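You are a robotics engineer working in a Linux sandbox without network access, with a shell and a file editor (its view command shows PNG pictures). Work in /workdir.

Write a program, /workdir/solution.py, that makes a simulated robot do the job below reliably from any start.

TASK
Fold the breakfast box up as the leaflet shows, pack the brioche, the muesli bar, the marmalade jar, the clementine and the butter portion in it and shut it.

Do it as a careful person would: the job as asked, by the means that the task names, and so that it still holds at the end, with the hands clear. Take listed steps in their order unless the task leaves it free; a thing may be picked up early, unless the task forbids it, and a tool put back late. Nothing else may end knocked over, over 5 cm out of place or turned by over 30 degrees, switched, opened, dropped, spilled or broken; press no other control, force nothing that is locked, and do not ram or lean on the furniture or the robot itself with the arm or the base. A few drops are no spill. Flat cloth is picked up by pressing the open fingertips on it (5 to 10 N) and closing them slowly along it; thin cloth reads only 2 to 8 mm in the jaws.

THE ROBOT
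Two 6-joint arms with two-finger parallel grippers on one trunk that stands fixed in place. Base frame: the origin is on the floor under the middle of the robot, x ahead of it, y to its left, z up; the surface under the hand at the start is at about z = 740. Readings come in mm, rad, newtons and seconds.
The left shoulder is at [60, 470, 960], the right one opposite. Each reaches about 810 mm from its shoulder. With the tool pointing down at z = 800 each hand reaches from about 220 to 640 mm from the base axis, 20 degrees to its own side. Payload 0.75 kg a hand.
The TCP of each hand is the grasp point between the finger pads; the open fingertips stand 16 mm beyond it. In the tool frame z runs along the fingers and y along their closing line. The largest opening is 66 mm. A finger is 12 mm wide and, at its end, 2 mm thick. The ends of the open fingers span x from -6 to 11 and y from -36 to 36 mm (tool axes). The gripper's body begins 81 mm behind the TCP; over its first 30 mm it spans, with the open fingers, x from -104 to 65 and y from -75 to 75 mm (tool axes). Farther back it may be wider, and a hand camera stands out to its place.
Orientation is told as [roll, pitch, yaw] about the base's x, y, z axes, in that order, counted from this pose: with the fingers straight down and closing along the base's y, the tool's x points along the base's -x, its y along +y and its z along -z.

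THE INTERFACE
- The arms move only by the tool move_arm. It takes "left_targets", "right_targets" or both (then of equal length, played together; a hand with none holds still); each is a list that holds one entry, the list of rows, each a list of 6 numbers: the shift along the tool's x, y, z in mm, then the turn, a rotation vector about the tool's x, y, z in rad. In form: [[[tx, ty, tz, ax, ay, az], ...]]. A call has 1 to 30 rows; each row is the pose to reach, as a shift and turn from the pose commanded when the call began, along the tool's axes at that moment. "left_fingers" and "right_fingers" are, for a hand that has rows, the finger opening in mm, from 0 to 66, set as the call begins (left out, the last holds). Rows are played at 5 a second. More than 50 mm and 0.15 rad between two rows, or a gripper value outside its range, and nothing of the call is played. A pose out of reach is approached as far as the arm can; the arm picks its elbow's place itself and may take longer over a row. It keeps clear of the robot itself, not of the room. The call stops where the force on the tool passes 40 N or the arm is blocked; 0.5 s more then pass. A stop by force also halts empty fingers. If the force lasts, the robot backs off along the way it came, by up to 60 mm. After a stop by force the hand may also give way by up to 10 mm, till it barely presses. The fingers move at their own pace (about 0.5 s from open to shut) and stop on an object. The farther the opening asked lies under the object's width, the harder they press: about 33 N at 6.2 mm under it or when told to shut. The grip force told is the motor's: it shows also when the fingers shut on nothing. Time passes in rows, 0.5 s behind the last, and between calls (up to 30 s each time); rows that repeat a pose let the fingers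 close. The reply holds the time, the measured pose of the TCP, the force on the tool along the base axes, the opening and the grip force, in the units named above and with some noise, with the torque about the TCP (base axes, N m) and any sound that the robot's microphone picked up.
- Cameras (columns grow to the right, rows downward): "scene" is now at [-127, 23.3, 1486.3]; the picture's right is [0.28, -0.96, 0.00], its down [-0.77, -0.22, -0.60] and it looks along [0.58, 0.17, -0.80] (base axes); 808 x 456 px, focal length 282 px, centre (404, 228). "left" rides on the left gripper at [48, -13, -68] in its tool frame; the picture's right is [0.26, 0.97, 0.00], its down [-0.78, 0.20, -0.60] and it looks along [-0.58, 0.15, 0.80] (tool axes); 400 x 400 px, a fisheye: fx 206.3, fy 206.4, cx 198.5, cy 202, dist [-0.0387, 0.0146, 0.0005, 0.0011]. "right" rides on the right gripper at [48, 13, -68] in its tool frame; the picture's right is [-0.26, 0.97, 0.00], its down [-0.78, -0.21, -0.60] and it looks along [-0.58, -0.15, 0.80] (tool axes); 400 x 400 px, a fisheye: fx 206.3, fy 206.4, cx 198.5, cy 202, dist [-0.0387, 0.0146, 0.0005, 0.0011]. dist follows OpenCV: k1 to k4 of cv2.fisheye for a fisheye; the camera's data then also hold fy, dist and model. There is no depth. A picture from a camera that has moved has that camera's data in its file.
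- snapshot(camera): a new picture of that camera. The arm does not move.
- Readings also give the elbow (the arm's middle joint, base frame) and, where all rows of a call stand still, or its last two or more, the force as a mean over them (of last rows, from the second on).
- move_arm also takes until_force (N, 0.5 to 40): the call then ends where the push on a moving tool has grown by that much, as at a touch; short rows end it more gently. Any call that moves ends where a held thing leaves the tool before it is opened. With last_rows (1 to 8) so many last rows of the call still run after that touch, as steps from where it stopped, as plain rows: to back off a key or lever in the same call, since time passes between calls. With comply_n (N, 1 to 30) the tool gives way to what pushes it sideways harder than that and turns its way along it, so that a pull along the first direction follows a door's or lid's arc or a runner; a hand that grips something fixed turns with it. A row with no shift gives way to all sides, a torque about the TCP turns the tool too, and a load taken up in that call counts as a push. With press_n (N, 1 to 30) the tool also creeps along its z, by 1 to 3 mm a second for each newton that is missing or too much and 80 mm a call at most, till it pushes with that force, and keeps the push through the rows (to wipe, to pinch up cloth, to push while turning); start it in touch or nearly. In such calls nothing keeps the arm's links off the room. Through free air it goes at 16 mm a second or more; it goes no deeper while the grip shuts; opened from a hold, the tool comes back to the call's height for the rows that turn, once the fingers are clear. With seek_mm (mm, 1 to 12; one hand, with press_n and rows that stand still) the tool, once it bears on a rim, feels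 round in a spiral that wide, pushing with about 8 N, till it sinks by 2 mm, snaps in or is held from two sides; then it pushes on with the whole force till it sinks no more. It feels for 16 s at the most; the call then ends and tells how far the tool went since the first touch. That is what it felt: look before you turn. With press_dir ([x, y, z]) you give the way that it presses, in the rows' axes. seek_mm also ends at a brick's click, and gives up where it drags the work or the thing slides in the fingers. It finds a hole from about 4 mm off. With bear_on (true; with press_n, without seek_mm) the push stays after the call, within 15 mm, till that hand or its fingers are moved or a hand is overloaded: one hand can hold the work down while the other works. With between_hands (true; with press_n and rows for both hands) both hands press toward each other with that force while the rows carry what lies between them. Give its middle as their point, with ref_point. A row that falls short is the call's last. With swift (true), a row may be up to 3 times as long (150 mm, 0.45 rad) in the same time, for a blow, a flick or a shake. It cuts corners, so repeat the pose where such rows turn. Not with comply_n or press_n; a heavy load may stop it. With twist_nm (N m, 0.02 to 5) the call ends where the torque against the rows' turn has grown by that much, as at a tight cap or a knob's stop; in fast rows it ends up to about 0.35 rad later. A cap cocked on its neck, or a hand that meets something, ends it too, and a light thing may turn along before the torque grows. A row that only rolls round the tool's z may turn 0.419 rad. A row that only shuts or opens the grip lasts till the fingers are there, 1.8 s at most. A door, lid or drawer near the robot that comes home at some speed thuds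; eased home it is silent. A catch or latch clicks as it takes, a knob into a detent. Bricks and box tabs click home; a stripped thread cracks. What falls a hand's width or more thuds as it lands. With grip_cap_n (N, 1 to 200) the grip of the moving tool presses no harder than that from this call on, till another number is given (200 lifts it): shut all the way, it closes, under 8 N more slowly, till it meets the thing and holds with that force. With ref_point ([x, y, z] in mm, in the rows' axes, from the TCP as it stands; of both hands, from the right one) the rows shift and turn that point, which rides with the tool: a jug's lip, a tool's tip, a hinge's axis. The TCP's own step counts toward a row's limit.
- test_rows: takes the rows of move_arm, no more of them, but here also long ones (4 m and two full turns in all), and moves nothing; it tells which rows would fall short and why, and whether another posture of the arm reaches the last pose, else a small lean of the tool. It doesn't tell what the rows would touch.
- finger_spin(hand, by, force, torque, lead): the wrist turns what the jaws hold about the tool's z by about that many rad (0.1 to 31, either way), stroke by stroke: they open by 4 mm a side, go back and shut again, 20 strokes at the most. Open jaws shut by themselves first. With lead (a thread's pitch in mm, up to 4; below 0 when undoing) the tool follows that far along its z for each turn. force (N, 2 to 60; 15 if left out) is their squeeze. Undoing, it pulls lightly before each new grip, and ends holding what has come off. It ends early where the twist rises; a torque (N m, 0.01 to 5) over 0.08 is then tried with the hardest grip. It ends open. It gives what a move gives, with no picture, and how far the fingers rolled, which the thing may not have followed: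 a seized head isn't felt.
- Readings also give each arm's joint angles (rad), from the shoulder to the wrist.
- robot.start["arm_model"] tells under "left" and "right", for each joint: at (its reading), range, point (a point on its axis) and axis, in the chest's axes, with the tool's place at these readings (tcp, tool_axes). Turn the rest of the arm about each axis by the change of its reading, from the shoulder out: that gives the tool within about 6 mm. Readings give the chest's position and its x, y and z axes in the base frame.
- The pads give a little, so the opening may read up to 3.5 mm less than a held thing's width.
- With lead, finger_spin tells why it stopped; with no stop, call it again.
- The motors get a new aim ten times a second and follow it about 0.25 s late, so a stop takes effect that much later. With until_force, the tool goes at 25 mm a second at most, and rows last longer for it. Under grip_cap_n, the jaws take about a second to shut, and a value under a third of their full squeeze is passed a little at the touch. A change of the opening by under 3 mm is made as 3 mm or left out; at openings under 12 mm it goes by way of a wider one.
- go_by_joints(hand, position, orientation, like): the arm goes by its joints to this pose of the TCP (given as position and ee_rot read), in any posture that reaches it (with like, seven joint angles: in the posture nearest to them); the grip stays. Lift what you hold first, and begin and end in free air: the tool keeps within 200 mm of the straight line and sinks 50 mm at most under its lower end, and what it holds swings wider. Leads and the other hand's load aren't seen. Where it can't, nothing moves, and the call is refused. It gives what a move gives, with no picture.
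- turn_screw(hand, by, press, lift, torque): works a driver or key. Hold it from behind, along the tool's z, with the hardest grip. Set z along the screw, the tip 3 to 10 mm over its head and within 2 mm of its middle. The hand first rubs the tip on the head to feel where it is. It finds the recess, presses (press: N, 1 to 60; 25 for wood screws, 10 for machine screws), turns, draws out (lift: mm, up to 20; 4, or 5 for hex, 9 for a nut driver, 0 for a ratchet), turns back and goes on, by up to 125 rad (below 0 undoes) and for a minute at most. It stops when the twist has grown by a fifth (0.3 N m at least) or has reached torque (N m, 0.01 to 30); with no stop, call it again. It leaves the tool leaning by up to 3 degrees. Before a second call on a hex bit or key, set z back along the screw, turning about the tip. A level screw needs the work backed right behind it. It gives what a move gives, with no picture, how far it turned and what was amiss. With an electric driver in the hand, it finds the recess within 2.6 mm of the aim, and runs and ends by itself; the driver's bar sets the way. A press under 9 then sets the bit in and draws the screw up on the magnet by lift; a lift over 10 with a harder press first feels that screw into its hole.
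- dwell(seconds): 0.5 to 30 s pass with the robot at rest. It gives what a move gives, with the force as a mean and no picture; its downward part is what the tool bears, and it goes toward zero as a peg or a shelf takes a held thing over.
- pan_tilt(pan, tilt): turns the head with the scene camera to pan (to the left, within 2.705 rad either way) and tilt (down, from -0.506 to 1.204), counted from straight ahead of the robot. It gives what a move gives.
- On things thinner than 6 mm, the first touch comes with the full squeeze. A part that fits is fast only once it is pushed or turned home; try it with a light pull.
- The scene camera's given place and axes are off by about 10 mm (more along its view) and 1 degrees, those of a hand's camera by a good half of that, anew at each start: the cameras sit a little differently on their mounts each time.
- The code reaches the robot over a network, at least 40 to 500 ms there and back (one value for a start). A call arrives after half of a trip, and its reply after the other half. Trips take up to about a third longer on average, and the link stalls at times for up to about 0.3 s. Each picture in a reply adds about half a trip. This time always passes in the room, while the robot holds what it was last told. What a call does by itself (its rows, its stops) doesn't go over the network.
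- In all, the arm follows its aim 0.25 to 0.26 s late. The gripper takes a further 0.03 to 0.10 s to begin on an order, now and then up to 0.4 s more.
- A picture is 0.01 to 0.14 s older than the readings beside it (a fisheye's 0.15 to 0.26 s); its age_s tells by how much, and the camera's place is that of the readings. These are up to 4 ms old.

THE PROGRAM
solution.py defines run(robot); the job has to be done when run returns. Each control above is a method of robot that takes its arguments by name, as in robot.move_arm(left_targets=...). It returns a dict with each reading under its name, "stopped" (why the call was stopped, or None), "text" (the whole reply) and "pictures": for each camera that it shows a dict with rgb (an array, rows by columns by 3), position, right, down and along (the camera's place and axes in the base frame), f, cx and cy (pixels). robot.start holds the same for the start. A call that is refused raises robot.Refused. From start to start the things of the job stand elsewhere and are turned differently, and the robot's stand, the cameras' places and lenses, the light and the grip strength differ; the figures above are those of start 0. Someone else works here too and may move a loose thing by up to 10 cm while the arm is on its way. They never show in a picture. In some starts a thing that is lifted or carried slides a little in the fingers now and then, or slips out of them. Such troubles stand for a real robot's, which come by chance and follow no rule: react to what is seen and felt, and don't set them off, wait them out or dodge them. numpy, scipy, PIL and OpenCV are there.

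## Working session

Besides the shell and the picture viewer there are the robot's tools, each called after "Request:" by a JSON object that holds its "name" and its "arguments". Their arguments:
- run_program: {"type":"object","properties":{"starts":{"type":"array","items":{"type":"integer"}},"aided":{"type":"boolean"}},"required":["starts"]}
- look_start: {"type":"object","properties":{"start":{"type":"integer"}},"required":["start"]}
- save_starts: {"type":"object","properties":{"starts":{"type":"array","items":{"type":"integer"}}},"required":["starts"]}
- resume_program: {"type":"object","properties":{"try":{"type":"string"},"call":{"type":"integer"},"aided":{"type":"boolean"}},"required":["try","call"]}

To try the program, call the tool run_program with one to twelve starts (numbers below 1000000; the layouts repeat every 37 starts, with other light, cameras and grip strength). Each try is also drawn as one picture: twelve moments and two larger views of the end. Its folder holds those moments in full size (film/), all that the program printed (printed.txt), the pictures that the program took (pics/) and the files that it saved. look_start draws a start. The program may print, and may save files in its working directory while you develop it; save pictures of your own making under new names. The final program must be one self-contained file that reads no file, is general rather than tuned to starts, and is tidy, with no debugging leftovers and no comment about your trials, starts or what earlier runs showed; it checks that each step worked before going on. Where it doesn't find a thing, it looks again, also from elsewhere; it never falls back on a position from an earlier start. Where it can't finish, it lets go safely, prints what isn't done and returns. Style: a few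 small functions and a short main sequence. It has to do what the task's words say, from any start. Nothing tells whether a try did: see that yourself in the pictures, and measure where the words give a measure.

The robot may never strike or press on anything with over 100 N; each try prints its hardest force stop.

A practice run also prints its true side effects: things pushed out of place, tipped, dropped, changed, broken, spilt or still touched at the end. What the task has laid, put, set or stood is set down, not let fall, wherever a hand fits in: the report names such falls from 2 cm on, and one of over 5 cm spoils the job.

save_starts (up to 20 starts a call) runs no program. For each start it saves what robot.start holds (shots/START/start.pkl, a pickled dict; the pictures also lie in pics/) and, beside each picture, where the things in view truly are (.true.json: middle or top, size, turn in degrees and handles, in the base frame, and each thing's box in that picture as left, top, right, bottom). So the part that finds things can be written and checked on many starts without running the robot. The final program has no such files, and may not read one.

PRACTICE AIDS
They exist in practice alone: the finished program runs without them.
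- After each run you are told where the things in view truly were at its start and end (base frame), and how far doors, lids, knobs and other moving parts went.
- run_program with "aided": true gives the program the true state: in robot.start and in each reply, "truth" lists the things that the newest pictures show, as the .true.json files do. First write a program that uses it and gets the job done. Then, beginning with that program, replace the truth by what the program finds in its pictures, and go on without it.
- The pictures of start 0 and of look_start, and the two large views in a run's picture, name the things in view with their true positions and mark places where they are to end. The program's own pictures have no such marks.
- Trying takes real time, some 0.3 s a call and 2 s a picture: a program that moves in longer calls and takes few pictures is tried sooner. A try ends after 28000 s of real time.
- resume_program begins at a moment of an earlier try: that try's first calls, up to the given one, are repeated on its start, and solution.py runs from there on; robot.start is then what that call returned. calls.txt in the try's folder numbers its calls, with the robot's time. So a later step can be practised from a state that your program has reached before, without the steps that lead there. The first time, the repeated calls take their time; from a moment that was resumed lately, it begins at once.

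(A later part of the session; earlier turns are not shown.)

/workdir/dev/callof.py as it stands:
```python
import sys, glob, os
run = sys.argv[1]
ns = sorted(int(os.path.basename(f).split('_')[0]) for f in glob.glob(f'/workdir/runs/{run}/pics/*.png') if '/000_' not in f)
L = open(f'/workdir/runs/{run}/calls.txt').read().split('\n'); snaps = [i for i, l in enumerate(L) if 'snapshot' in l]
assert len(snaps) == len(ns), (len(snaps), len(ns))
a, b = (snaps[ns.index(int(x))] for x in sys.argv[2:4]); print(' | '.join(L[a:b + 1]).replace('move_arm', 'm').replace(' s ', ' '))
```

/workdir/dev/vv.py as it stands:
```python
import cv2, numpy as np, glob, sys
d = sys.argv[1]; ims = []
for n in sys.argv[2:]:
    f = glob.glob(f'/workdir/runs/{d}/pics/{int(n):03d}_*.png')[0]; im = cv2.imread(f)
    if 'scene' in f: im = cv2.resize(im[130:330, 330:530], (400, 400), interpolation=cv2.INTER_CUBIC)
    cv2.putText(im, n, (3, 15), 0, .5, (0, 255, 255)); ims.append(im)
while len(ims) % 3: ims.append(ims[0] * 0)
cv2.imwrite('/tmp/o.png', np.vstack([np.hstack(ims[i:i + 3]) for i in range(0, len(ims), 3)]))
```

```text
truly, at the start (base frame, mm): breakfast box middle [334.0, -258.0, 741.0], turned -179.0 degrees; brioche middle [384.0, 14.0, 757.0], turned -96.0 degrees; breakfast box inside top [334.0, -259.0, 743.0], turned -179.0 degrees; muesli bar middle [463.0, 160.0, 749.0], turned 40.0 degrees; marmalade jar middle [603.0, -69.0, 760.0], turned -152.0 degrees; clementine middle [302.0, 114.0, 759.0], turned -75.0 degrees; butter portion middle [510.0, -24.0, 748.0], turned -29.0 degrees; breakfast box inner wall middle [331.0, -68.0, 741.0], turned to -0.0 degrees (shut 90.0, open 0.0); breakfast box wall top middle [331.0, -100.0, 741.0], turned to -0.0 degrees (shut 90.0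, open 0.0); breakfast box front wall middle [332.0, -132.0, 741.0], turned to -0.0 degrees (shut 90.0, open 0.0); breakfast box left front ear middle [462.0, -133.0, 741.0], turned to -0.0 degrees (shut 90.0, open 0.0); breakfast box left side middle [465.0, -255.0, 741.0], turned to 0.0 degrees (shut 90.0, open 0.0); breakfast box right front ear middle [201.0, -137.0, 741.0], turned to -0.0 degrees (shut 90.0, open 0.0); breakfast box back wall middle [336.0, -383.0, 741.0], turned to -0.0 degrees (shut 90.0, open 0.0); breakfast box left back ear middle [467.0, -378.0, 741.0], turned to 0.0 degrees (shut 90.0, open 0.0); breakfast box right side middle [203.0, -260.0, 741.0], turned to -0.0 degrees (shut 90.0, open 0.0)
truly, at the end (base frame, mm): breakfast box inside top [426.0, -185.0, 743.0], turned 180.0 degrees; name card middle [449.0, 477.0, 766.0], turned -93.0 degrees; name card middle [401.0, 479.0, 766.0], turned -93.0 degrees; card holder middle [425.0, 478.0, 748.0], turned -93.0 degrees; breakfast box back wall middle [425.0, -281.0, 771.0], turned to 87.9 degrees (shut 90.0, open 0.0); breakfast box left back ear middle [498.0, -277.0, 771.0], turned to 89.5 degrees (shut 90.0, open 0.0); breakfast box right back ear middle [353.0, -277.0, 771.0], turned to 89.5 degrees (shut 90.0, open 0.0); breakfast box lid middle [426.0, -191.0, 798.0], turned to 93.3 degrees (shut 90.0, open 0.0); hopper lid middle [565.0, 487.0, 756.0], turned -93.0 degrees; cereal chute middle [479.0, 645.0, 782.0], turned -93.0 degrees; cereal hopper middle [588.0, 619.0, 789.0], turned -93.0 degrees; leaflet middle [720.0, -346.0, 873.0], turned -93.0 degrees; breakfast box left lid wing middle [523.0, -188.0, 775.0], turned to 89.0 degrees (shut 90.0, open 0.0); breakfast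 box right lid wing middle [329.0, -187.0, 775.0], turned to 90.3 degrees (shut 90.0, open 0.0); paddle wheel middle [379.0, 651.0, 760.0], turned -93.0 degrees; breakfast box left side middle [528.0, -184.0, 771.0], turned to 89.6 degrees (shut 90.0, open 0.0)
truly, parts that move: breakfast box inner wall turns from 90 (shut) to 0 (open) degrees: -0 at the start, -0 to 115.2 on the way, 97.3 at the end; breakfast box wall top turns from 90 (shut) to 0 (open) degrees: -0 at the start, -0.1 to 92.6 on the way, 81.9 at the end; breakfast box front wall turns from 90 (shut) to 0 (open) degrees: -0 at the start, -2.2 to 90.9 on the way, 89.6 at the end; breakfast box left front ear turns from 90 (shut) to 0 (open) degrees: -0 at the start, -23.5 to 148.1 on the way, 89.6 at the end; breakfast box left side turns from 90 (shut) to 0 (open) degrees: 0 at the start, -0.1 to 146.3 on the way, 89.6 at the end; breakfast box right front ear turns from 90 (shut) to 0 (open) degrees: -0 at the start, -25.8 to 149.7 on the way, 89.6 at the end; breakfast box back wall turns from 90 (shut) to 0 (open) degrees: -0 at the start, -0.7 to 89.4 on the way, 87.9 at the end; breakfast box left back ear turns from 90 (shut) to 0 (open) degrees: 0 at the start, -25.1 to 149.8 on the way, 89.5 at the end
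The box is folded, packed and shut.

start 117: the program ran to its end; ended at 1984 s after 751 calls; force stops 1, the hardest at 40 N; side effects: none; picture: runs/129_start117/film.png
truly, at the start (base frame, mm): breakfast box middle [347.0, -245.0, 741.0], turned 138.0 degrees; brioche middle [345.0, 165.0, 757.0], turned -169.0 degrees; breakfast box inside top [345.0, -246.0, 743.0], turned 138.0 degrees; muesli bar middle [577.0, 59.0, 749.0], turned -81.0 degrees; marmalade jar middle [452.0, 134.0, 760.0], turned 44.0 degrees; clementine middle [310.0, 18.0, 759.0], turned 129.0 degrees; butter portion middle [452.0, 12.0, 748.0], turned 73.0 degrees; breakfast box front wall middle [431.0, -152.0, 741.0], turned to -0.0 degrees (shut 90.0, open 0.0); breakfast box right front ear middle [332.0, -66.0, 741.0], turned to -0.0 degrees (shut 90.0, open 0.0); breakfast box wall top middle [453.0, -128.0, 741.0], turned to -0.0 degrees (shut 90.0, open 0.0); breakfast box right side middle [250.0, -157.0, 741.0], turned to 0.0 degrees (shut 90.0, open 0.0); breakfast box inner wall middle [474.0, -104.0, 741.0], turned to -0.0 degrees (shut 90.0, open 0.0); breakfast box left side middle [443.0, -333.0, 741.0], turned to 0.0 degrees (shut 90.0, open 0.0); breakfast box left front ear middle [526.0, -242.0, 741.0], turned to -0.0 degrees (shut 90.0, open 0.0); breakfast box back wall middle [262.0, -338.0, 741.0], turned to -0.0 degrees (shut 90.0, open 0.0); breakfast box right back ear middle [168.0, -248.0, 741.0], turned to 0.0 degrees (shut 90.0, open 0.0)
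truly, at the end (base frame, mm): breakfast box inside top [397.0, -161.0, 743.0], turned -180.0 degrees; name card middle [388.0, 512.0, 766.0], turned -95.0 degrees; name card middle [340.0, 516.0, 766.0], turned -95.0 degrees; breakfast box back wall middle [398.0, -257.0, 771.0], turned to 87.8 degrees (shut 90.0, open 0.0); leaflet middle [672.0, -369.0, 873.0], turned -86.0 degrees; breakfast box left back ear middle [470.0, -252.0, 771.0], turned to 89.5 degrees (shut 90.0, open 0.0); card holder middle [364.0, 514.0, 748.0], turned -95.0 degrees; hopper lid middle [505.0, 519.0, 756.0], turned -95.0 degrees; breakfast box right back ear middle [325.0, -253.0, 771.0], turned to 89.5 degrees (shut 90.0, open 0.0); breakfast box lid middle [397.0, -166.0, 799.0], turned to 92.3 degrees (shut 90.0, open 0.0); cereal hopper middle [531.0, 650.0, 789.0], turned -95.0 degrees; cereal chute middle [423.0, 680.0, 782.0], turned -95.0 degrees; breakfast box left lid wing middle [495.0, -162.0, 776.0], turned to 89.1 degrees (shut 90.0, open 0.0); breakfast box left side middle [499.0, -159.0, 771.0], turned to 89.7 degrees (shut 90.0, open 0.0); breakfast box right lid wing middle [300.0, -163.0, 776.0], turned to 88.3 degrees (shut 90.0, open 0.0); breakfast box right side middle [296.0, -159.0, 771.0], turned to 89.7 degrees (shut 90.0, open 0.0)
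truly, parts that move: breakfast box front wall turns from 90 (shut) to 0 (open) degrees: -0 at the start, -4.2 to 90.7 on the way, 89.6 at the end; breakfast box right front ear turns from 90 (shut) to 0 (open) degrees: -0 at the start, -20.4 to 150.1 on the way, 89.6 at the end; breakfast box wall top turns from 90 (shut) to 0 (open) degrees: -0 at the start, -2.5 to 94 on the way, 82.4 at the end; breakfast box right side turns from 90 (shut) to 0 (open) degrees: 0 at the start, -0.1 to 144.5 on the way, 89.7 at the end; breakfast box inner wall turns from 90 (shut) to 0 (open) degrees: -0 at the start, -2.2 to 115.2 on the way, 96.8 at the end; breakfast box left side turns from 90 (shut) to 0 (open) degrees: 0 at the start, -0.3 to 146.6 on the way, 89.7 at the end; breakfast box left front ear turns from 90 (shut) to 0 (open) degrees: -0 at the start, -24.2 to 149.4 on the way, 89.6 at the end; breakfast box back wall turns from 90 (shut) to 0 (open) degrees: -0 at the start, -1.7 to 88 on the way, 87.8 at the end
The box is folded, packed and shut.

start 118: the program ran to its end; ended at 1749 s after 674 calls; force stops 1, the hardest at 40 N; side effects: none; picture: runs/129_start118/film.png
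truly, at the start (base frame, mm): breakfast box middle [435.0, -220.0, 741.0], turned -166.0 degrees; brioche middle [386.0, 236.0, 757.0], turned -118.0 degrees; breakfast box inside top [435.0, -221.0, 743.0], turned -166.0 degrees; muesli bar middle [514.0, 193.0, 749.0], turned 66.0 degrees; marmalade jar middle [598.0, 91.0, 760.0], turned 16.0 degrees; clementine middle [305.0, 34.0, 759.0], turned -4.0 degrees; butter portion middle [303.0, 155.0, 748.0], turned -69.0 degrees; breakfast box right front ear middle [278.0, -132.0, 741.0], turned to -0.0 degrees (shut 90.0, open 0.0); breakfast box inner wall middle [388.0, -35.0, 741.0], turned to -0.0 degrees (shut 90.0, open 0.0); breakfast box wall top middle [396.0, -66.0, 741.0], turned to -0.0 degrees (shut 90.0, open 0.0); breakfast box right side middle [308.0, -251.0, 741.0], turned to 0.0 degrees (shut 90.0, open 0.0); breakfast box front wall middle [404.0, -98.0, 741.0], turned to -0.0 degrees (shut 90.0, open 0.0); breakfast box left front ear middle [531.0, -69.0, 741.0], turned to -0.0 degrees (shut 90.0, open 0.0); breakfast box right back ear middle [338.0, -370.0, 741.0], turned to 0.0 degrees (shut 90.0, open 0.0); breakfast box back wall middle [465.0, -342.0, 741.0], turned to -0.0 degrees (shut 90.0, open 0.0); breakfast box left side middle [561.0, -188.0, 741.0], turned to 0.0 degrees (shut 90.0, open 0.0)
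truly, at the end (base frame, mm): breakfast box inside top [422.0, -184.0, 743.0], turned -180.0 degrees; breakfast box back wall middle [423.0, -280.0, 771.0], turned to 87.9 degrees (shut 90.0, open 0.0); breakfast box left back ear middle [495.0, -275.0, 771.0], turned to 89.5 degrees (shut 90.0, open 0.0); breakfast box right back ear middle [350.0, -276.0, 771.0], turned to 89.5 degrees (shut 90.0, open 0.0); name card middle [387.0, 580.0, 766.0], turned -83.0 degrees; name card middle [339.0, 574.0, 766.0], turned -83.0 degrees; breakfast box lid middle [422.0, -189.0, 798.0], turned to 93.2 degrees (shut 90.0, open 0.0); card holder middle [363.0, 577.0, 748.0], turned -83.0 degrees; hopper lid middle [500.0, 611.0, 756.0], turned -83.0 degrees; breakfast box left lid wing middle [519.0, -185.0, 775.0], turned to 88.8 degrees (shut 90.0, open 0.0); breakfast box right lid wing middle [324.0, -187.0, 775.0], turned to 89.4 degrees (shut 90.0, open 0.0); breakfast box left side middle [523.0, -181.0, 771.0], turned to 89.6 degrees (shut 90.0, open 0.0); breakfast box right side middle [320.0, -183.0, 771.0], turned to 89.6 degrees (shut 90.0, open 0.0); breakfast box wall top middle [421.0, -89.0, 800.0], turned to 79.2 degrees (shut 90.0, open 0.0); breakfast box lid flap middle [421.0, -97.0, 771.0], turned to 86.7 degrees (shut 90.0, open 0.0); cereal hopper middle [499.0, 744.0, 789.0], turned -83.0 degrees
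truly, parts that move: breakfast box right front ear turns from 90 (shut) to 0 (open) degrees: -0 at the start, -21.2 to 150.2 on the way, 89.6 at the end; breakfast box inner wall turns from 90 (shut) to 0 (open) degrees: -0 at the start, -0.2 to 118.4 on the way, 100 at the end; breakfast box wall top turns from 90 (shut) to 0 (open) degrees: -0 at the start, -0.3 to 90.2 on the way, 79.2 at the end; breakfast box right side turns from 90 (shut) to 0 (open) degrees: 0 at the start, 0 to 145.5 on the way, 89.6 at the end; breakfast box front wall turns from 90 (shut) to 0 (open) degrees: -0 at the start, -2.8 to 91 on the way, 89.6 at the end; breakfast box left front ear turns from 90 (shut) to 0 (open) degrees: -0 at the start, -21.6 to 147.8 on the way, 89.6 at the end; breakfast box right back ear turns from 90 (shut) to 0 (open) degrees: 0 at the start, -23 to 150.2 on the way, 89.5 at the end; breakfast box back wall turns from 90 (shut) to 0 (open) degrees: -0 at the start, -0.6 to 89.4 on the way, 87.9 at the end
The box is folded, packed and shut.

start 119: the program ran to its end; ended at 1714 s after 714 calls; force stops 2, the hardest at 42 N; side effects: none; picture: runs/129_start119/film.png
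truly, at the start (base frame, mm): breakfast box middle [417.0, -275.0, 741.0], turned 173.0 degrees; brioche middle [323.0, 23.0, 757.0], turned -36.0 degrees; breakfast box inside top [417.0, -277.0, 743.0], turned 173.0 degrees; muesli bar middle [467.0, 167.0, 749.0], turned -62.0 degrees; marmalade jar middle [573.0, 77.0, 760.0], turned -77.0 degrees; clementine middle [511.0, -9.0, 759.0], turned 92.0 degrees; butter portion middle [294.0, 124.0, 748.0], turned 136.0 degrees; breakfast box front wall middle [431.0, -150.0, 741.0], turned to -0.0 degrees (shut 90.0, open 0.0); breakfast box wall top middle [435.0, -118.0, 741.0], turned to -0.0 degrees (shut 90.0, open 0.0); breakfast box inner wall middle [439.0, -86.0, 741.0], turned to -0.0 degrees (shut 90.0, open 0.0); breakfast box right front ear middle [301.0, -138.0, 741.0], turned to -0.0 degrees (shut 90.0, open 0.0); breakfast box right side middle [287.0, -260.0, 741.0], turned to 0.0 degrees (shut 90.0, open 0.0); breakfast box left front ear middle [560.0, -168.0, 741.0], turned to -0.0 degrees (shut 90.0, open 0.0); breakfast box left side middle [547.0, -290.0, 741.0], turned to 0.0 degrees (shut 90.0, open 0.0); breakfast box back wall middle [402.0, -400.0, 741.0], turned to -0.0 degrees (shut 90.0, open 0.0); breakfast box right back ear middle [273.0, -382.0, 741.0], turned to 0.0 degrees (shut 90.0, open 0.0)
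truly, at the end (base frame, mm): breakfast box middle [460.0, -203.0, 741.0], turned -179.0 degrees; brioche middle [440.0, -264.0, 760.0], turned 2.0 degrees; breakfast box inside top [460.0, -205.0, 743.0], turned -179.0 degrees; muesli bar middle [449.0, -202.0, 752.0], turned 180.0 degrees; marmalade jar middle [498.0, -154.0, 763.0], turned -77.0 degrees; clementine middle [418.0, -154.0, 762.0], turned -27.0 degrees; butter portion middle [526.0, -241.0, 751.0], turned 93.0 degrees; name card middle [409.0, 492.0, 766.0], turned -95.0 degrees; name card middle [457.0, 488.0, 766.0], turned -95.0 degrees; breakfast box back wall middle [462.0, -301.0, 771.0], turned to 87.8 degrees (shut 90.0, open 0.0); breakfast box right back ear middle [390.0, -298.0, 771.0], turned to 89.5 degrees (shut 90.0, open 0.0); card holder middle [433.0, 490.0, 748.0], turned -95.0 degrees; breakfast box lid middle [460.0, -210.0, 801.0], turned to 91.3 degrees (shut 90.0, open 0.0); breakfast box left back ear middle [534.0, -295.0, 771.0], turned to 89.5 degrees (shut 90.0, open 0.0); breakfast box right lid wing middle [364.0, -209.0, 778.0], turned to 92.8 degrees (shut 90.0, open 0.0); hopper lid middle [574.0, 494.0, 756.0], turned -95.0 degrees
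truly, parts that move: breakfast box front wall turns from 90 (shut) to 0 (open) degrees: -0 at the start, -1 to 91.4 on the way, 89.6 at the end; breakfast box wall top turns from 90 (shut) to 0 (open) degrees: -0 at the start, -0.1 to 94.1 on the way, 81.1 at the end; breakfast box inner wall turns from 90 (shut) to 0 (open) degrees: -0 at the start, -0 to 123.2 on the way, 98.1 at the end; breakfast box right front ear turns from 90 (shut) to 0 (open) degrees: -0 at the start, -24.2 to 149.8 on the way, 89.6 at the end; breakfast box right side turns from 90 (shut) to 0 (open) degrees: 0 at the start, -1.2 to 146.1 on the way, 89.7 at the end; breakfast box left front ear turns from 90 (shut) to 0 (open) degrees: -0 at the start, -22.4 to 149.5 on the way, 89.6 at the end; breakfast box left side turns from 90 (shut) to 0 (open) degrees: 0 at the start, -0.3 to 145.9 on the way, 89.6 at the end; breakfast box back wall turns from 90 (shut) to 0 (open) degrees: -0 at the start, -0.5 to 90.4 on the way, 87.8 at the end
The box is folded, packed and shut.

start 120: the program ran to its end; ended at 1809 s after 694 calls; force stops 1, the hardest at 40 N; side effects: none; picture: runs/129_start120/film.png
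truly, at the start (base frame, mm): breakfast box middle [331.0, -234.0, 741.0], turned 150.0 degrees; brioche middle [566.0, -22.0, 757.0], turned -65.0 degrees; breakfast box inside top [330.0, -235.0, 743.0], turned 150.0 degrees; muesli bar middle [305.0, 159.0, 749.0], turned -2.0 degrees; marmalade jar middle [427.0, 38.0, 760.0], turned -179.0 degrees; clementine middle [290.0, 43.0, 759.0], turned 46.0 degrees; butter portion middle [413.0, 117.0, 748.0], turned 142.0 degrees; breakfast box left side middle [444.0, -298.0, 741.0], turned to 0.0 degrees (shut 90.0, open 0.0); breakfast box left front ear middle [505.0, -191.0, 741.0], turned to -0.0 degrees (shut 90.0, open 0.0); breakfast box front wall middle [393.0, -124.0, 741.0], turned to -0.0 degrees (shut 90.0, open 0.0); breakfast box wall top middle [409.0, -96.0, 741.0], turned to -0.0 degrees (shut 90.0, open 0.0); leaflet middle [646.0, -325.0, 873.0], turned -93.0 degrees; breakfast box inner wall middle [424.0, -68.0, 741.0], turned to -0.0 degrees (shut 90.0, open 0.0); breakfast box left back ear middle [384.0, -405.0, 741.0], turned to 0.0 degrees (shut 90.0, open 0.0); breakfast box right front ear middle [278.0, -63.0, 741.0], turned to -0.0 degrees (shut 90.0, open 0.0); breakfast box back wall middle [269.0, -343.0, 741.0], turned to -0.0 degrees (shut 90.0, open 0.0)
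truly, at the end (base frame, mm): breakfast box middle [361.0, -140.0, 741.0], turned -180.0 degrees; brioche middle [347.0, -203.0, 760.0], turned 1.0 degrees; breakfast box inside top [361.0, -142.0, 743.0], turned -180.0 degrees; muesli bar middle [353.0, -139.0, 752.0], turned 0.0 degrees; marmalade jar middle [401.0, -97.0, 763.0], turned 61.0 degrees; clementine middle [321.0, -89.0, 762.0], turned 80.0 degrees; butter portion middle [421.0, -177.0, 751.0], turned -89.0 degrees; leaflet middle [646.0, -325.0, 873.0], turned -93.0 degrees; name card middle [305.0, 517.0, 766.0], turned -89.0 degrees; hopper lid middle [421.0, 535.0, 756.0], turned -89.0 degrees; breakfast box left back ear middle [434.0, -234.0, 771.0], turned to 89.5 degrees (shut 90.0, open 0.0); breakfast box back wall middle [361.0, -238.0, 771.0], turned to 87.7 degrees (shut 90.0, open 0.0); name card middle [257.0, 516.0, 766.0], turned -89.0 degrees; card holder middle [281.0, 516.0, 748.0], turned -89.0 degrees; breakfast box right back ear middle [289.0, -234.0, 771.0], turned to 89.5 degrees (shut 90.0, open 0.0); cereal hopper middle [434.0, 669.0, 789.0], turned -89.0 degrees
truly, parts that move: breakfast box left side turns from 90 (shut) to 0 (open) degrees: 0 at the start, -0.1 to 145.6 on the way, 89.7 at the end; breakfast box left front ear turns from 90 (shut) to 0 (open) degrees: -0 at the start, -21.7 to 148.8 on the way, 89.6 at the end; breakfast box front wall turns from 90 (shut) to 0 (open) degrees: -0 at the start, -3.6 to 91 on the way, 89.6 at the end; breakfast box wall top turns from 90 (shut) to 0 (open) degrees: -0 at the start, -2.1 to 94 on the way, 81.5 at the end; breakfast box inner wall turns from 90 (shut) to 0 (open) degrees: -0 at the start, -1.8 to 116.7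 on the way, 97.8 at the end; breakfast box left back ear turns from 90 (shut) to 0 (open) degrees: 0 at the start, -23.3 to 149.8 on the way, 89.5 at the end; breakfast box right front ear turns from 90 (shut) to 0 (open) degrees: -0 at the start, -23.7 to 150.5 on the way, 89.6 at the end; breakfast box back wall turns from 90 (shut) to 0 (open) degrees: -0 at the start, -0.7 to 90.4 on the way, 87.7 at the end
The box is folded, packed and shut.

start 121: the program ran to its end; ended at 1785 s after 701 calls; force stops 1, the hardest at 40 N; side effects: none; picture: runs/129_start121/film.png
truly, at the start (base frame, mm): breakfast box middle [264.0, -195.0, 741.0], turned 165.0 degrees; brioche middle [520.0, 138.0, 757.0], turned -144.0 degrees; breakfast box inside top [263.0, -197.0, 743.0], turned 165.0 degrees; muesli bar middle [335.0, 146.0, 749.0], turned 98.0 degrees; marmalade jar middle [547.0, -38.0, 760.0], turned 106.0 degrees; clementine middle [412.0, 190.0, 759.0], turned 159.0 degrees; butter portion middle [246.0, 107.0, 748.0], turned 156.0 degrees; breakfast box front wall middle [297.0, -74.0, 741.0], turned to -0.0 degrees (shut 90.0, open 0.0); breakfast box wall top middle [305.0, -43.0, 741.0], turned to -0.0 degrees (shut 90.0, open 0.0); breakfast box left front ear middle [422.0, -111.0, 741.0], turned to -0.0 degrees (shut 90.0, open 0.0); breakfast box inner wall middle [314.0, -12.0, 741.0], turned to -0.0 degrees (shut 90.0, open 0.0); breakfast box left side middle [390.0, -230.0, 741.0], turned to 0.0 degrees (shut 90.0, open 0.0); breakfast box right front ear middle [170.0, -42.0, 741.0], turned to -0.0 degrees (shut 90.0, open 0.0); breakfast box right side middle [138.0, -161.0, 741.0], turned to 0.0 degrees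 (shut 90.0, open 0.0); breakfast box back wall middle [230.0, -316.0, 741.0], turned to -0.0 degrees (shut 90.0, open 0.0); breakfast box left back ear middle [357.0, -348.0, 741.0], turned to 0.0 degrees (shut 90.0, open 0.0)
truly, at the end (base frame, mm): breakfast box middle [436.0, 22.0, 742.0], turned 159.0 degrees; brioche middle [334.0, 301.0, 797.0], turned -1.0 degrees; breakfast box inside top [436.0, 21.0, 744.0], turned 159.0 degrees; muesli bar middle [276.0, 221.0, 749.0], turned -122.0 degrees; marmalade jar middle [340.0, 299.0, 760.0], turned -74.0 degrees; clementine middle [417.0, 302.0, 759.0], turned -141.0 degrees; butter portion middle [174.0, 136.0, 748.0], turned 156.0 degrees; leaflet middle [627.0, -340.0, 873.0], turned -84.0 degrees; name card middle [325.0, 567.0, 766.0], turned -92.0 degrees; hopper lid middle [442.0, 581.0, 756.0], turned -92.0 degrees; breakfast box lid flap middle [306.0, -316.0, 742.0], turned to 0.1 degrees (shut 90.0, open 0.0); name card middle [278.0, 568.0, 766.0], turned -92.0 degrees; breakfast box left lid wing middle [458.0, -254.0, 742.0], turned to 1.1 degrees (shut 90.0, open 0.0); card holder middle [301.0, 568.0, 748.0], turned -92.0 degrees; breakfast box right front ear middle [394.0, 146.0, 780.0], turned to 75.4 degrees (shut 90.0, open 0.0); breakfast box inner wall middle [505.0, 199.0, 742.0], turned to 0.5 degrees (shut 90.0, open 0.0)
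truly, parts that move: breakfast box front wall turns from 90 (shut) to 0 (open) degrees: -0 at the start, -9.8 to 0.9 on the way, -1.8 at the end; breakfast box wall top turns from 90 (shut) to 0 (open) degrees: -0 at the start, -0.1 to 3.9 on the way, 0.8 at the end; breakfast box left front ear turns from 90 (shut) to 0 (open) degrees: -0 at the start, -22.6 to 0.2 on the way, -8.6 at the end; breakfast box inner wall turns from 90 (shut) to 0 (open) degrees: -0 at the start, -0 to 4.9 on the way, 0.5 at the end; breakfast box left side turns from 90 (shut) to 0 (open) degrees: 0 at the start, -0.1 to 146 on the way, 83.6 at the end; breakfast box right front ear turns from 90 (shut) to 0 (open) degrees: -0 at the start, -22.3 to 128.6 on the way, 75.4 at the end; breakfast box right side turns from 90 (shut) to 0 (open) degrees: 0 at the start, -0.1 to 145.4 on the way, 70.6 at the end; breakfast box back wall turns from 90 (shut) to 0 (open) degrees: -0 at the start, -2.8 to 1.2 on the way, 0.4 at the end
Trouble: the right arm is held up
Trouble: the fingers find no card
Trouble: the right arm is held up
Not done: fold the ears in; fold and latch the front wall; fold the back wall up; fold the lid's wings and flap; pack the food; shut the lid
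```

```bash
cd /workdir && ls runs/129_start112 && ls runs/129_start112/pics | grep png | tail -75 | tr '\n' ' '; echo; tail -150 runs/129_start112/calls.txt | cut -c1-220 | head -130
```

```text
calls.txt
film
film.png
pics
printed.txt
solution.py
479_right.png 480_scene.png 490_scene.png 494_left.png 495_scene.png 502_right.png 503_scene.png 512_scene.png 516_right.png 517_scene.png 523_right.png 524_scene.png 526_scene.png 527_scene.png 531_right.png 538_scene.png 539_scene.png 542_right.png 549_scene.png 550_scene.png 553_left.png 557_left.png 566_scene.png 567_scene.png 570_left.png 575_right.png 582_right.png 583_scene.png 587_scene.png 588_scene.png 591_left.png 595_left.png 599_left.png 604_left.png 614_scene.png 615_scene.png 618_left.png 623_right.png 629_right.png 630_scene.png 634_scene.png 635_scene.png 638_left.png 642_left.png 651_scene.png 652_scene.png 655_left.png 659_left.png 663_left.png 667_right.png 673_right.png 674_scene.png 678_scene.png 679_scene.png 682_left.png 686_left.png 695_scene.png 696_scene.png 699_left.png 703_left.png 707_left.png 712_right.png 720_scene.png 721_scene.png 724_left.png 728_left.png 732_left.png 736_right.png 743_right.png 744_scene.png 748_scene.png 749_scene.png 754_left.png 755_scene.png 769_scene.png 
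585 1537.7 s move_arm
586 1542.5 s move_arm
587 1543.7 s dwell
588 1544.0 s snapshot
589 1545.4 s move_arm
590 1548.6 s move_arm
591 1552.6 s move_arm
592 1558.1 s move_arm
593 1559.5 s dwell
594 1559.8 s snapshot
595 1560.2 s snapshot
596 1564.8 s move_arm
597 1568.4 s move_arm
598 1572.2 s move_arm
599 1572.4 s snapshot
600 1573.1 s snapshot
601 1578.6 s move_arm
602 1580.0 s dwell
603 1580.5 s snapshot
604 1583.9 s move_arm
605 1591.6 s move_arm
606 1592.9 s dwell
607 1593.2 s snapshot
608 1595.8 s move_arm
609 1599.0 s move_arm
610 1603.2 s move_arm
611 1610.2 s move_arm
612 1612.2 s move_arm
613 1615.7 s move_arm
614 1619.7 s move_arm
615 1624.4 s move_arm
616 1624.7 s snapshot
617 1625.2 s snapshot
618 1630.8 s move_arm
619 1632.0 s dwell
620 1632.3 s snapshot
621 1635.7 s move_arm
622 1642.2 s move_arm
623 1643.5 s dwell
624 1643.8 s snapshot
625 1646.7 s move_arm
626 1652.3 s move_arm
627 1653.5 s dwell
628 1653.8 s snapshot
629 1658.1 s move_arm
630 1665.5 s move_arm
631 1666.8 s dwell
632 1667.0 s snapshot
633 1668.9 s move_arm
634 1672.1 s move_arm
635 1676.1 s move_arm
636 1681.5 s move_arm
637 1682.8 s dwell
638 1683.2 s snapshot
639 1683.6 s snapshot
640 1688.1 s move_arm
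641 1691.7 s move_arm
642 1695.7 s move_arm
643 1696.0 s snapshot
644 1696.6 s snapshot
645 1702.1 s move_arm
646 1703.4 s dwell
647 1703.7 s snapshot
648 1707.0 s move_arm
649 1715.5 s move_arm
650 1716.8 s dwell
651 1717.1 s snapshot
652 1719.1 s move_arm
653 1722.3 s move_arm
654 1726.3 s move_arm
655 1733.2 s move_arm
656 1734.4 s move_arm
657 1736.0 s move_arm
658 1739.6 s move_arm
659 1744.2 s move_arm
660 1744.5 s snapshot
661 1745.1 s snapshot
662 1752.7 s move_arm
663 1754.0 s dwell
664 1754.3 s snapshot
665 1757.7 s move_arm
666 1764.2 s move_arm
667 1765.5 s dwell
668 1765.8 s snapshot
669 1768.8 s move_arm
670 1774.3 s move_arm
671 1775.6 s dwell
672 1775.9 s snapshot
673 1780.3 s move_arm
674 1788.3 s move_arm
675 1795.0 s move_arm
676 1796.4 s dwell
677 1796.7 s snapshot
678 1798.5 s move_arm
679 1801.7 s move_arm
680 1805.8 s move_arm
681 1812.6 s move_arm
682 1816.9 s move_arm
683 1820.3 s move_arm
684 1823.9 s move_arm
685 1824.2 s snapshot
686 1824.7 s snapshot
687 1829.2 s move_arm
688 1830.5 s dwell
689 1830.8 s snapshot
690 1834.2 s move_arm
691 1840.7 s move_arm
692 1842.0 s dwell
693 1842.3 s snapshot
694 1845.5 s move_arm
695 1851.0 s move_arm
696 1852.3 s dwell
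697 1852.6 s snapshot
698 1857.0 s move_arm
699 1864.5 s move_arm
700 1865.8 s dwell
701 1866.1 s snapshot
702 1867.4 s move_arm
703 1870.6 s move_arm
704 1874.2 s move_arm
705 1881.0 s move_arm
706 1886.5 s move_arm
707 1887.8 s dwell
708 1888.2 s snapshot
709 1888.6 s snapshot
710 1893.1 s move_arm
711 1896.7 s move_arm
712 1900.2 s move_arm
713 1900.7 s snapshot
714 1904.2 s snapshot
```

View /workdir/runs/129_start121/film.png

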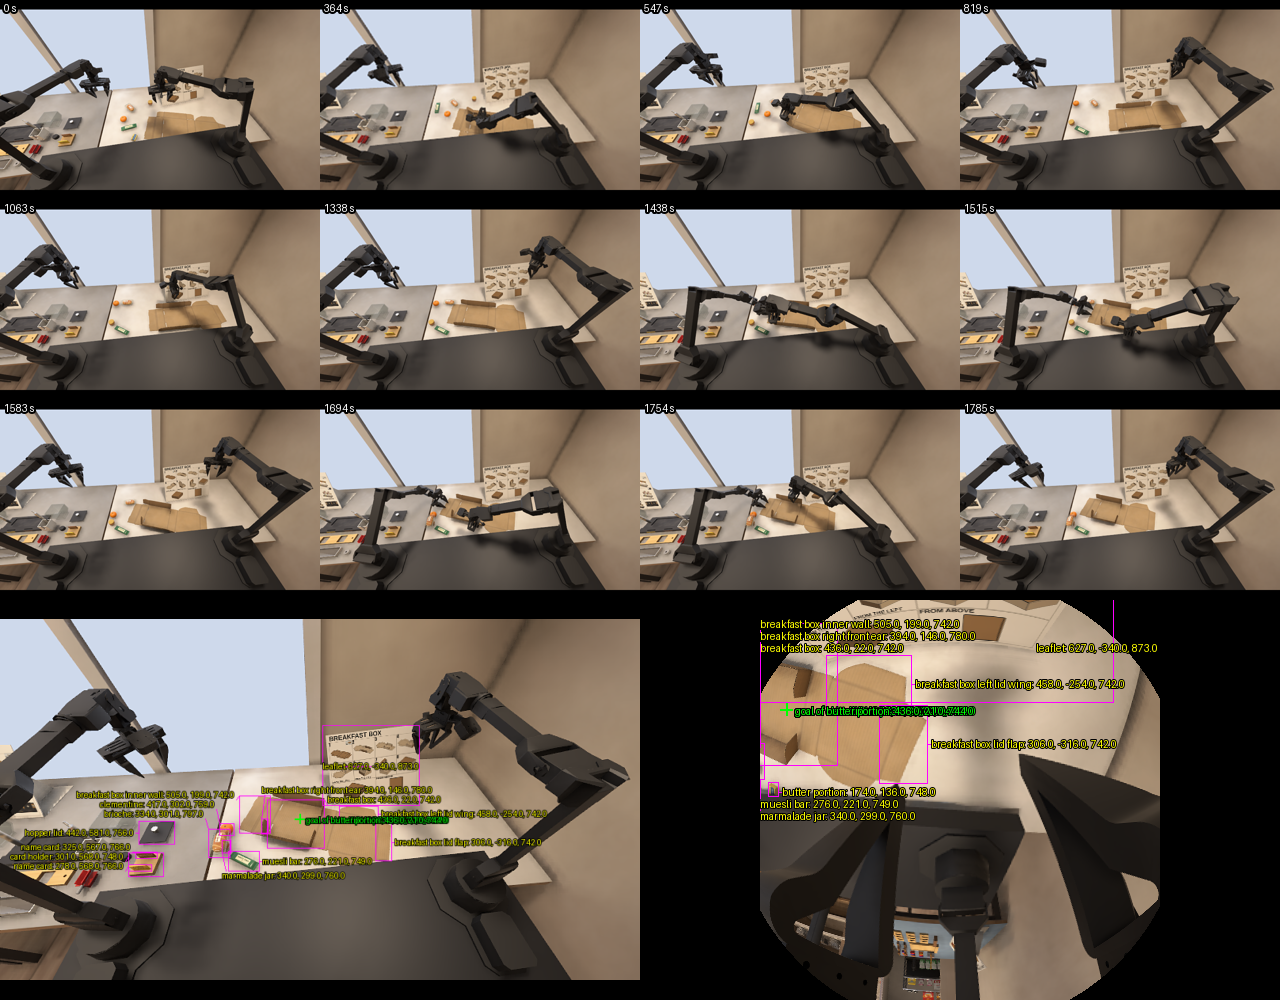

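```bash
cd /workdir && python dev/vv.py 129_start112 651 663 667 673 674 678 686 695 712 736 743 748
```

```text
(no output)
```

View /tmp/o.png

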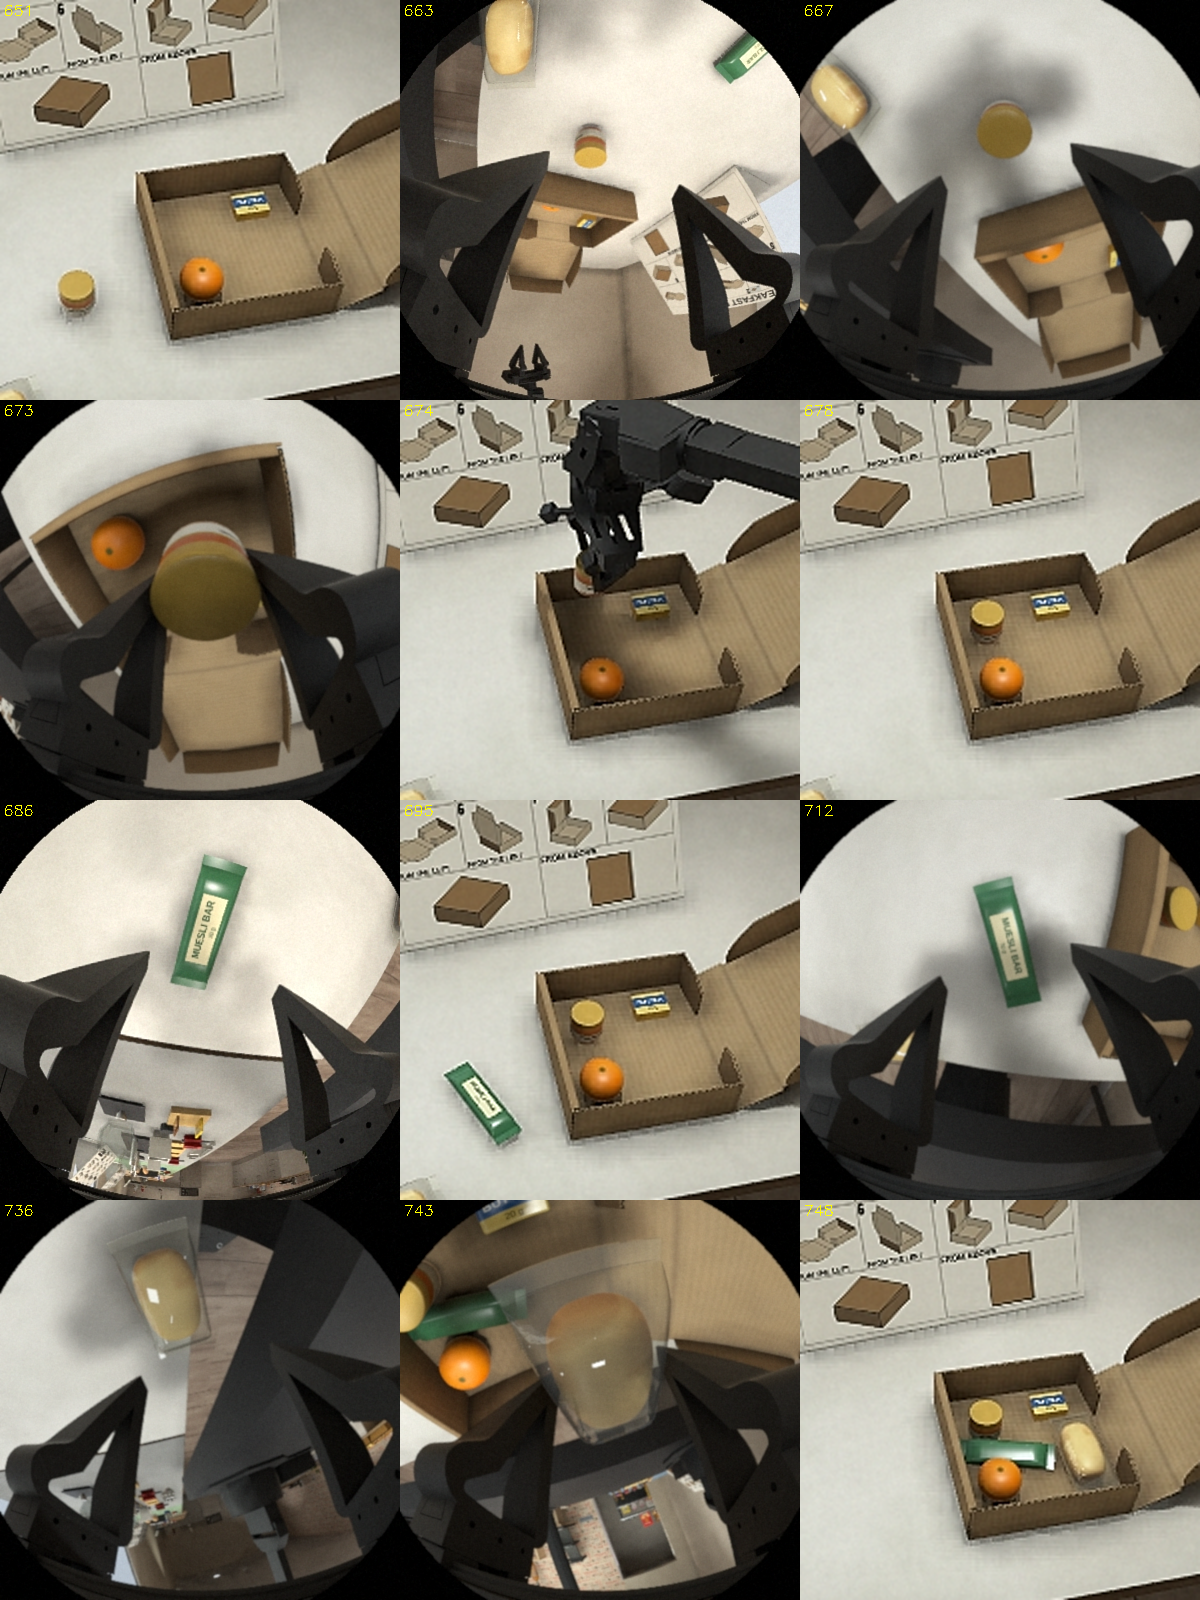

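```bash
cd /workdir && cp solution.py /tmp/sol_129.py && cat > solution.py <<'E'
def run(robot):
    print(robot.start["text"])
    robot.snapshot(camera="right"); robot.snapshot(camera="scene")
E
python dev/callof.py 129_start112 527 550; python dev/vv.py 129_start112 527 531 538 542 549 557
```

```text
493 1241.8 snapshot | 494 1257.3 m | 495 1260.3 m | 496 1261.5 dwell | 497 1261.8 snapshot | 498 1263.2 m | 499 1266.4 m | 500 1270.2 m | 501 1273.6 m | 502 1277.0 m | 503 1282.3 m | 504 1282.6 snapshot | 505 1283.3 snapshot | 506 1298.0 m | 507 1299.3 dwell | 508 1299.6 snapshot | 509 1300.9 m | 510 1304.2 m | 511 1308.0 m | 512 1311.1 m | 513 1314.5 m | 514 1319.7 m | 515 1320.0 snapshot | 516 1320.5 snapshot
```

Request:
{"name": "resume_program", "arguments": {"try": "129_start112", "call": 682}}

```text
start 112: the program ran to its end; ended at 1818 s after 2 calls; force stops 0; side effects: bb bar was dropped, not set down; brioche was let fall 4 cm into its place; muesli bar was let fall 7 cm into its place; picture: runs/130_start112/film.png
truly, at the start (base frame, mm): breakfast box middle [452.0, -145.0, 741.0], turned 169.0 degrees; brioche middle [305.0, 127.0, 757.0], turned -62.0 degrees; breakfast box inside top [451.0, -147.0, 743.0], turned 169.0 degrees; muesli bar middle [440.0, 258.0, 749.0], turned -86.0 degrees; marmalade jar middle [509.0, 284.0, 760.0], turned 15.0 degrees; clementine middle [574.0, 181.0, 759.0], turned 60.0 degrees; butter portion middle [498.0, 153.0, 748.0], turned 16.0 degrees; breakfast box right side middle [323.0, -120.0, 741.0], turned to 0.0 degrees (shut 90.0, open 0.0); breakfast box right front ear middle [347.0, 0.0, 741.0], turned to -0.0 degrees (shut 90.0, open 0.0); breakfast box front wall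 middle [476.0, -22.0, 741.0], turned to -0.0 degrees (shut 90.0, open 0.0); breakfast box right back ear middle [300.0, -240.0, 741.0], turned to 0.0 degrees (shut 90.0, open 0.0); breakfast box wall top middle [482.0, 10.0, 741.0], turned to -0.0 degrees (shut 90.0, open 0.0); breakfast box inner wall middle [488.0, 41.0, 741.0], turned to -0.0 degrees (shut 90.0, open 0.0); breakfast box back wall middle [427.0, -269.0, 741.0], turned to -0.0 degrees (shut 90.0, open 0.0); breakfast box left side middle [580.0, -171.0, 741.0], turned to 0.0 degrees (shut 90.0, open 0.0); breakfast box left front ear middle [603.0, -50.0, 741.0], turned to -0.0 degrees (shut 90.0, open 0.0)
truly, at the end (base frame, mm): breakfast box middle [437.0, -163.0, 741.0], turned -174.0 degrees; brioche middle [241.0, 115.0, 757.0], turned -68.0 degrees; breakfast box inside top [437.0, -165.0, 743.0], turned -174.0 degrees; muesli bar middle [432.0, -135.0, 751.0], turned 78.0 degrees; marmalade jar middle [474.0, -113.0, 763.0], turned -70.0 degrees; clementine middle [390.0, -120.0, 762.0], turned -173.0 degrees; butter portion middle [504.0, -198.0, 751.0], turned -84.0 degrees; breakfast box wall top middle [427.0, -70.0, 800.0], turned to 82.2 degrees (shut 90.0, open 0.0); breakfast box inner wall middle [427.0, -74.0, 772.0], turned to 97.0 degrees (shut 90.0, open 0.0); breakfast box front wall middle [426.0, -67.0, 771.0], turned to 89.6 degrees (shut 90.0, open 0.0); breakfast box right front ear middle [355.0, -78.0, 771.0], turned to 89.6 degrees (shut 90.0, open 0.0); breakfast box left front ear middle [498.0, -63.0, 771.0], turned to 89.6 degrees (shut 90.0, open 0.0); breakfast box right side middle [336.0, -174.0, 771.0], turned to 89.7 degrees (shut 90.0, open 0.0); breakfast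 box left side middle [538.0, -152.0, 771.0], turned to 89.7 degrees (shut 90.0, open 0.0); breakfast box right back ear middle [375.0, -266.0, 771.0], turned to 86.3 degrees (shut 90.0, open 0.0); breakfast box left back ear middle [519.0, -250.0, 771.0], turned to 85.6 degrees (shut 90.0, open 0.0)
truly, parts that move: breakfast box right side turns from 90 (shut) to 0 (open) degrees: 0 at the start, -1.5 to 146.3 on the way, 89.7 at the end; breakfast box right front ear turns from 90 (shut) to 0 (open) degrees: -0 at the start, -24.5 to 149.5 on the way, 89.6 at the end; breakfast box front wall turns from 90 (shut) to 0 (open) degrees: -0 at the start, -2.5 to 91.2 on the way, 89.6 at the end; breakfast box right back ear turns from 90 (shut) to 0 (open) degrees: 0 at the start, -23.6 to 149.8 on the way, 86.3 at the end; breakfast box wall top turns from 90 (shut) to 0 (open) degrees: -0 at the start, -1 to 94.1 on the way, 82.2 at the end; breakfast box inner wall turns from 90 (shut) to 0 (open) degrees: -0 at the start, -0.8 to 120.3 on the way, 97 at the end; breakfast box back wall turns from 90 (shut) to 0 (open) degrees: -0 at the start, -0.8 to 89 on the way, 29.7 at the end; breakfast box left side turns from 90 (shut) to 0 (open) degrees: 0 at the start, -0.9 to 145 on the way, 89.7 at the end
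time_s: 1816.9
left_position: [426.4, 415.2, 1089.5]
left_ee_rot: [-0.005, -0.019, -0.466]
left_contact_force: [0.6, -0.1, 0.1]
left_torque: [-0.05, 0.01, 0.0]
left_opening: 66.1
left_finger_force: 0.1
left_joint angles: [0.143, 0.031, 0.0, 1.435, 0.01, 1.66, -0.325]
left_elbow: [128.0, 460.0, 1257.9]
right_position: [420.2, -125.3, 841.8]
right_ee_rot: [0.124, 0.115, 0.766]
right_contact_force: [1.1, 0.7, 0.6]
right_torque: [-0.08, 0.09, 0.0]
right_opening: 10.1
right_finger_force: 0.0
right_joint angles: [0.716, 0.717, 0.0, 1.222, 0.122, 1.325, -0.08]
right_elbow: [243.0, -311.1, 1147.0]
right joints allow a turn about the tool's z of: [3.142, -2.967]
chest position: [0.1, 0.1, 960.1]
chest axes: [[1.0, 0.0, 0.0], [0.0, 1.0, 0.0], [0.0, 0.0, 1.0]]
head pan, tilt: [-0.099, 0.852]
stopped in row 14 (right hand): the held thing left the tool; the commanded pose is now the measured one
```

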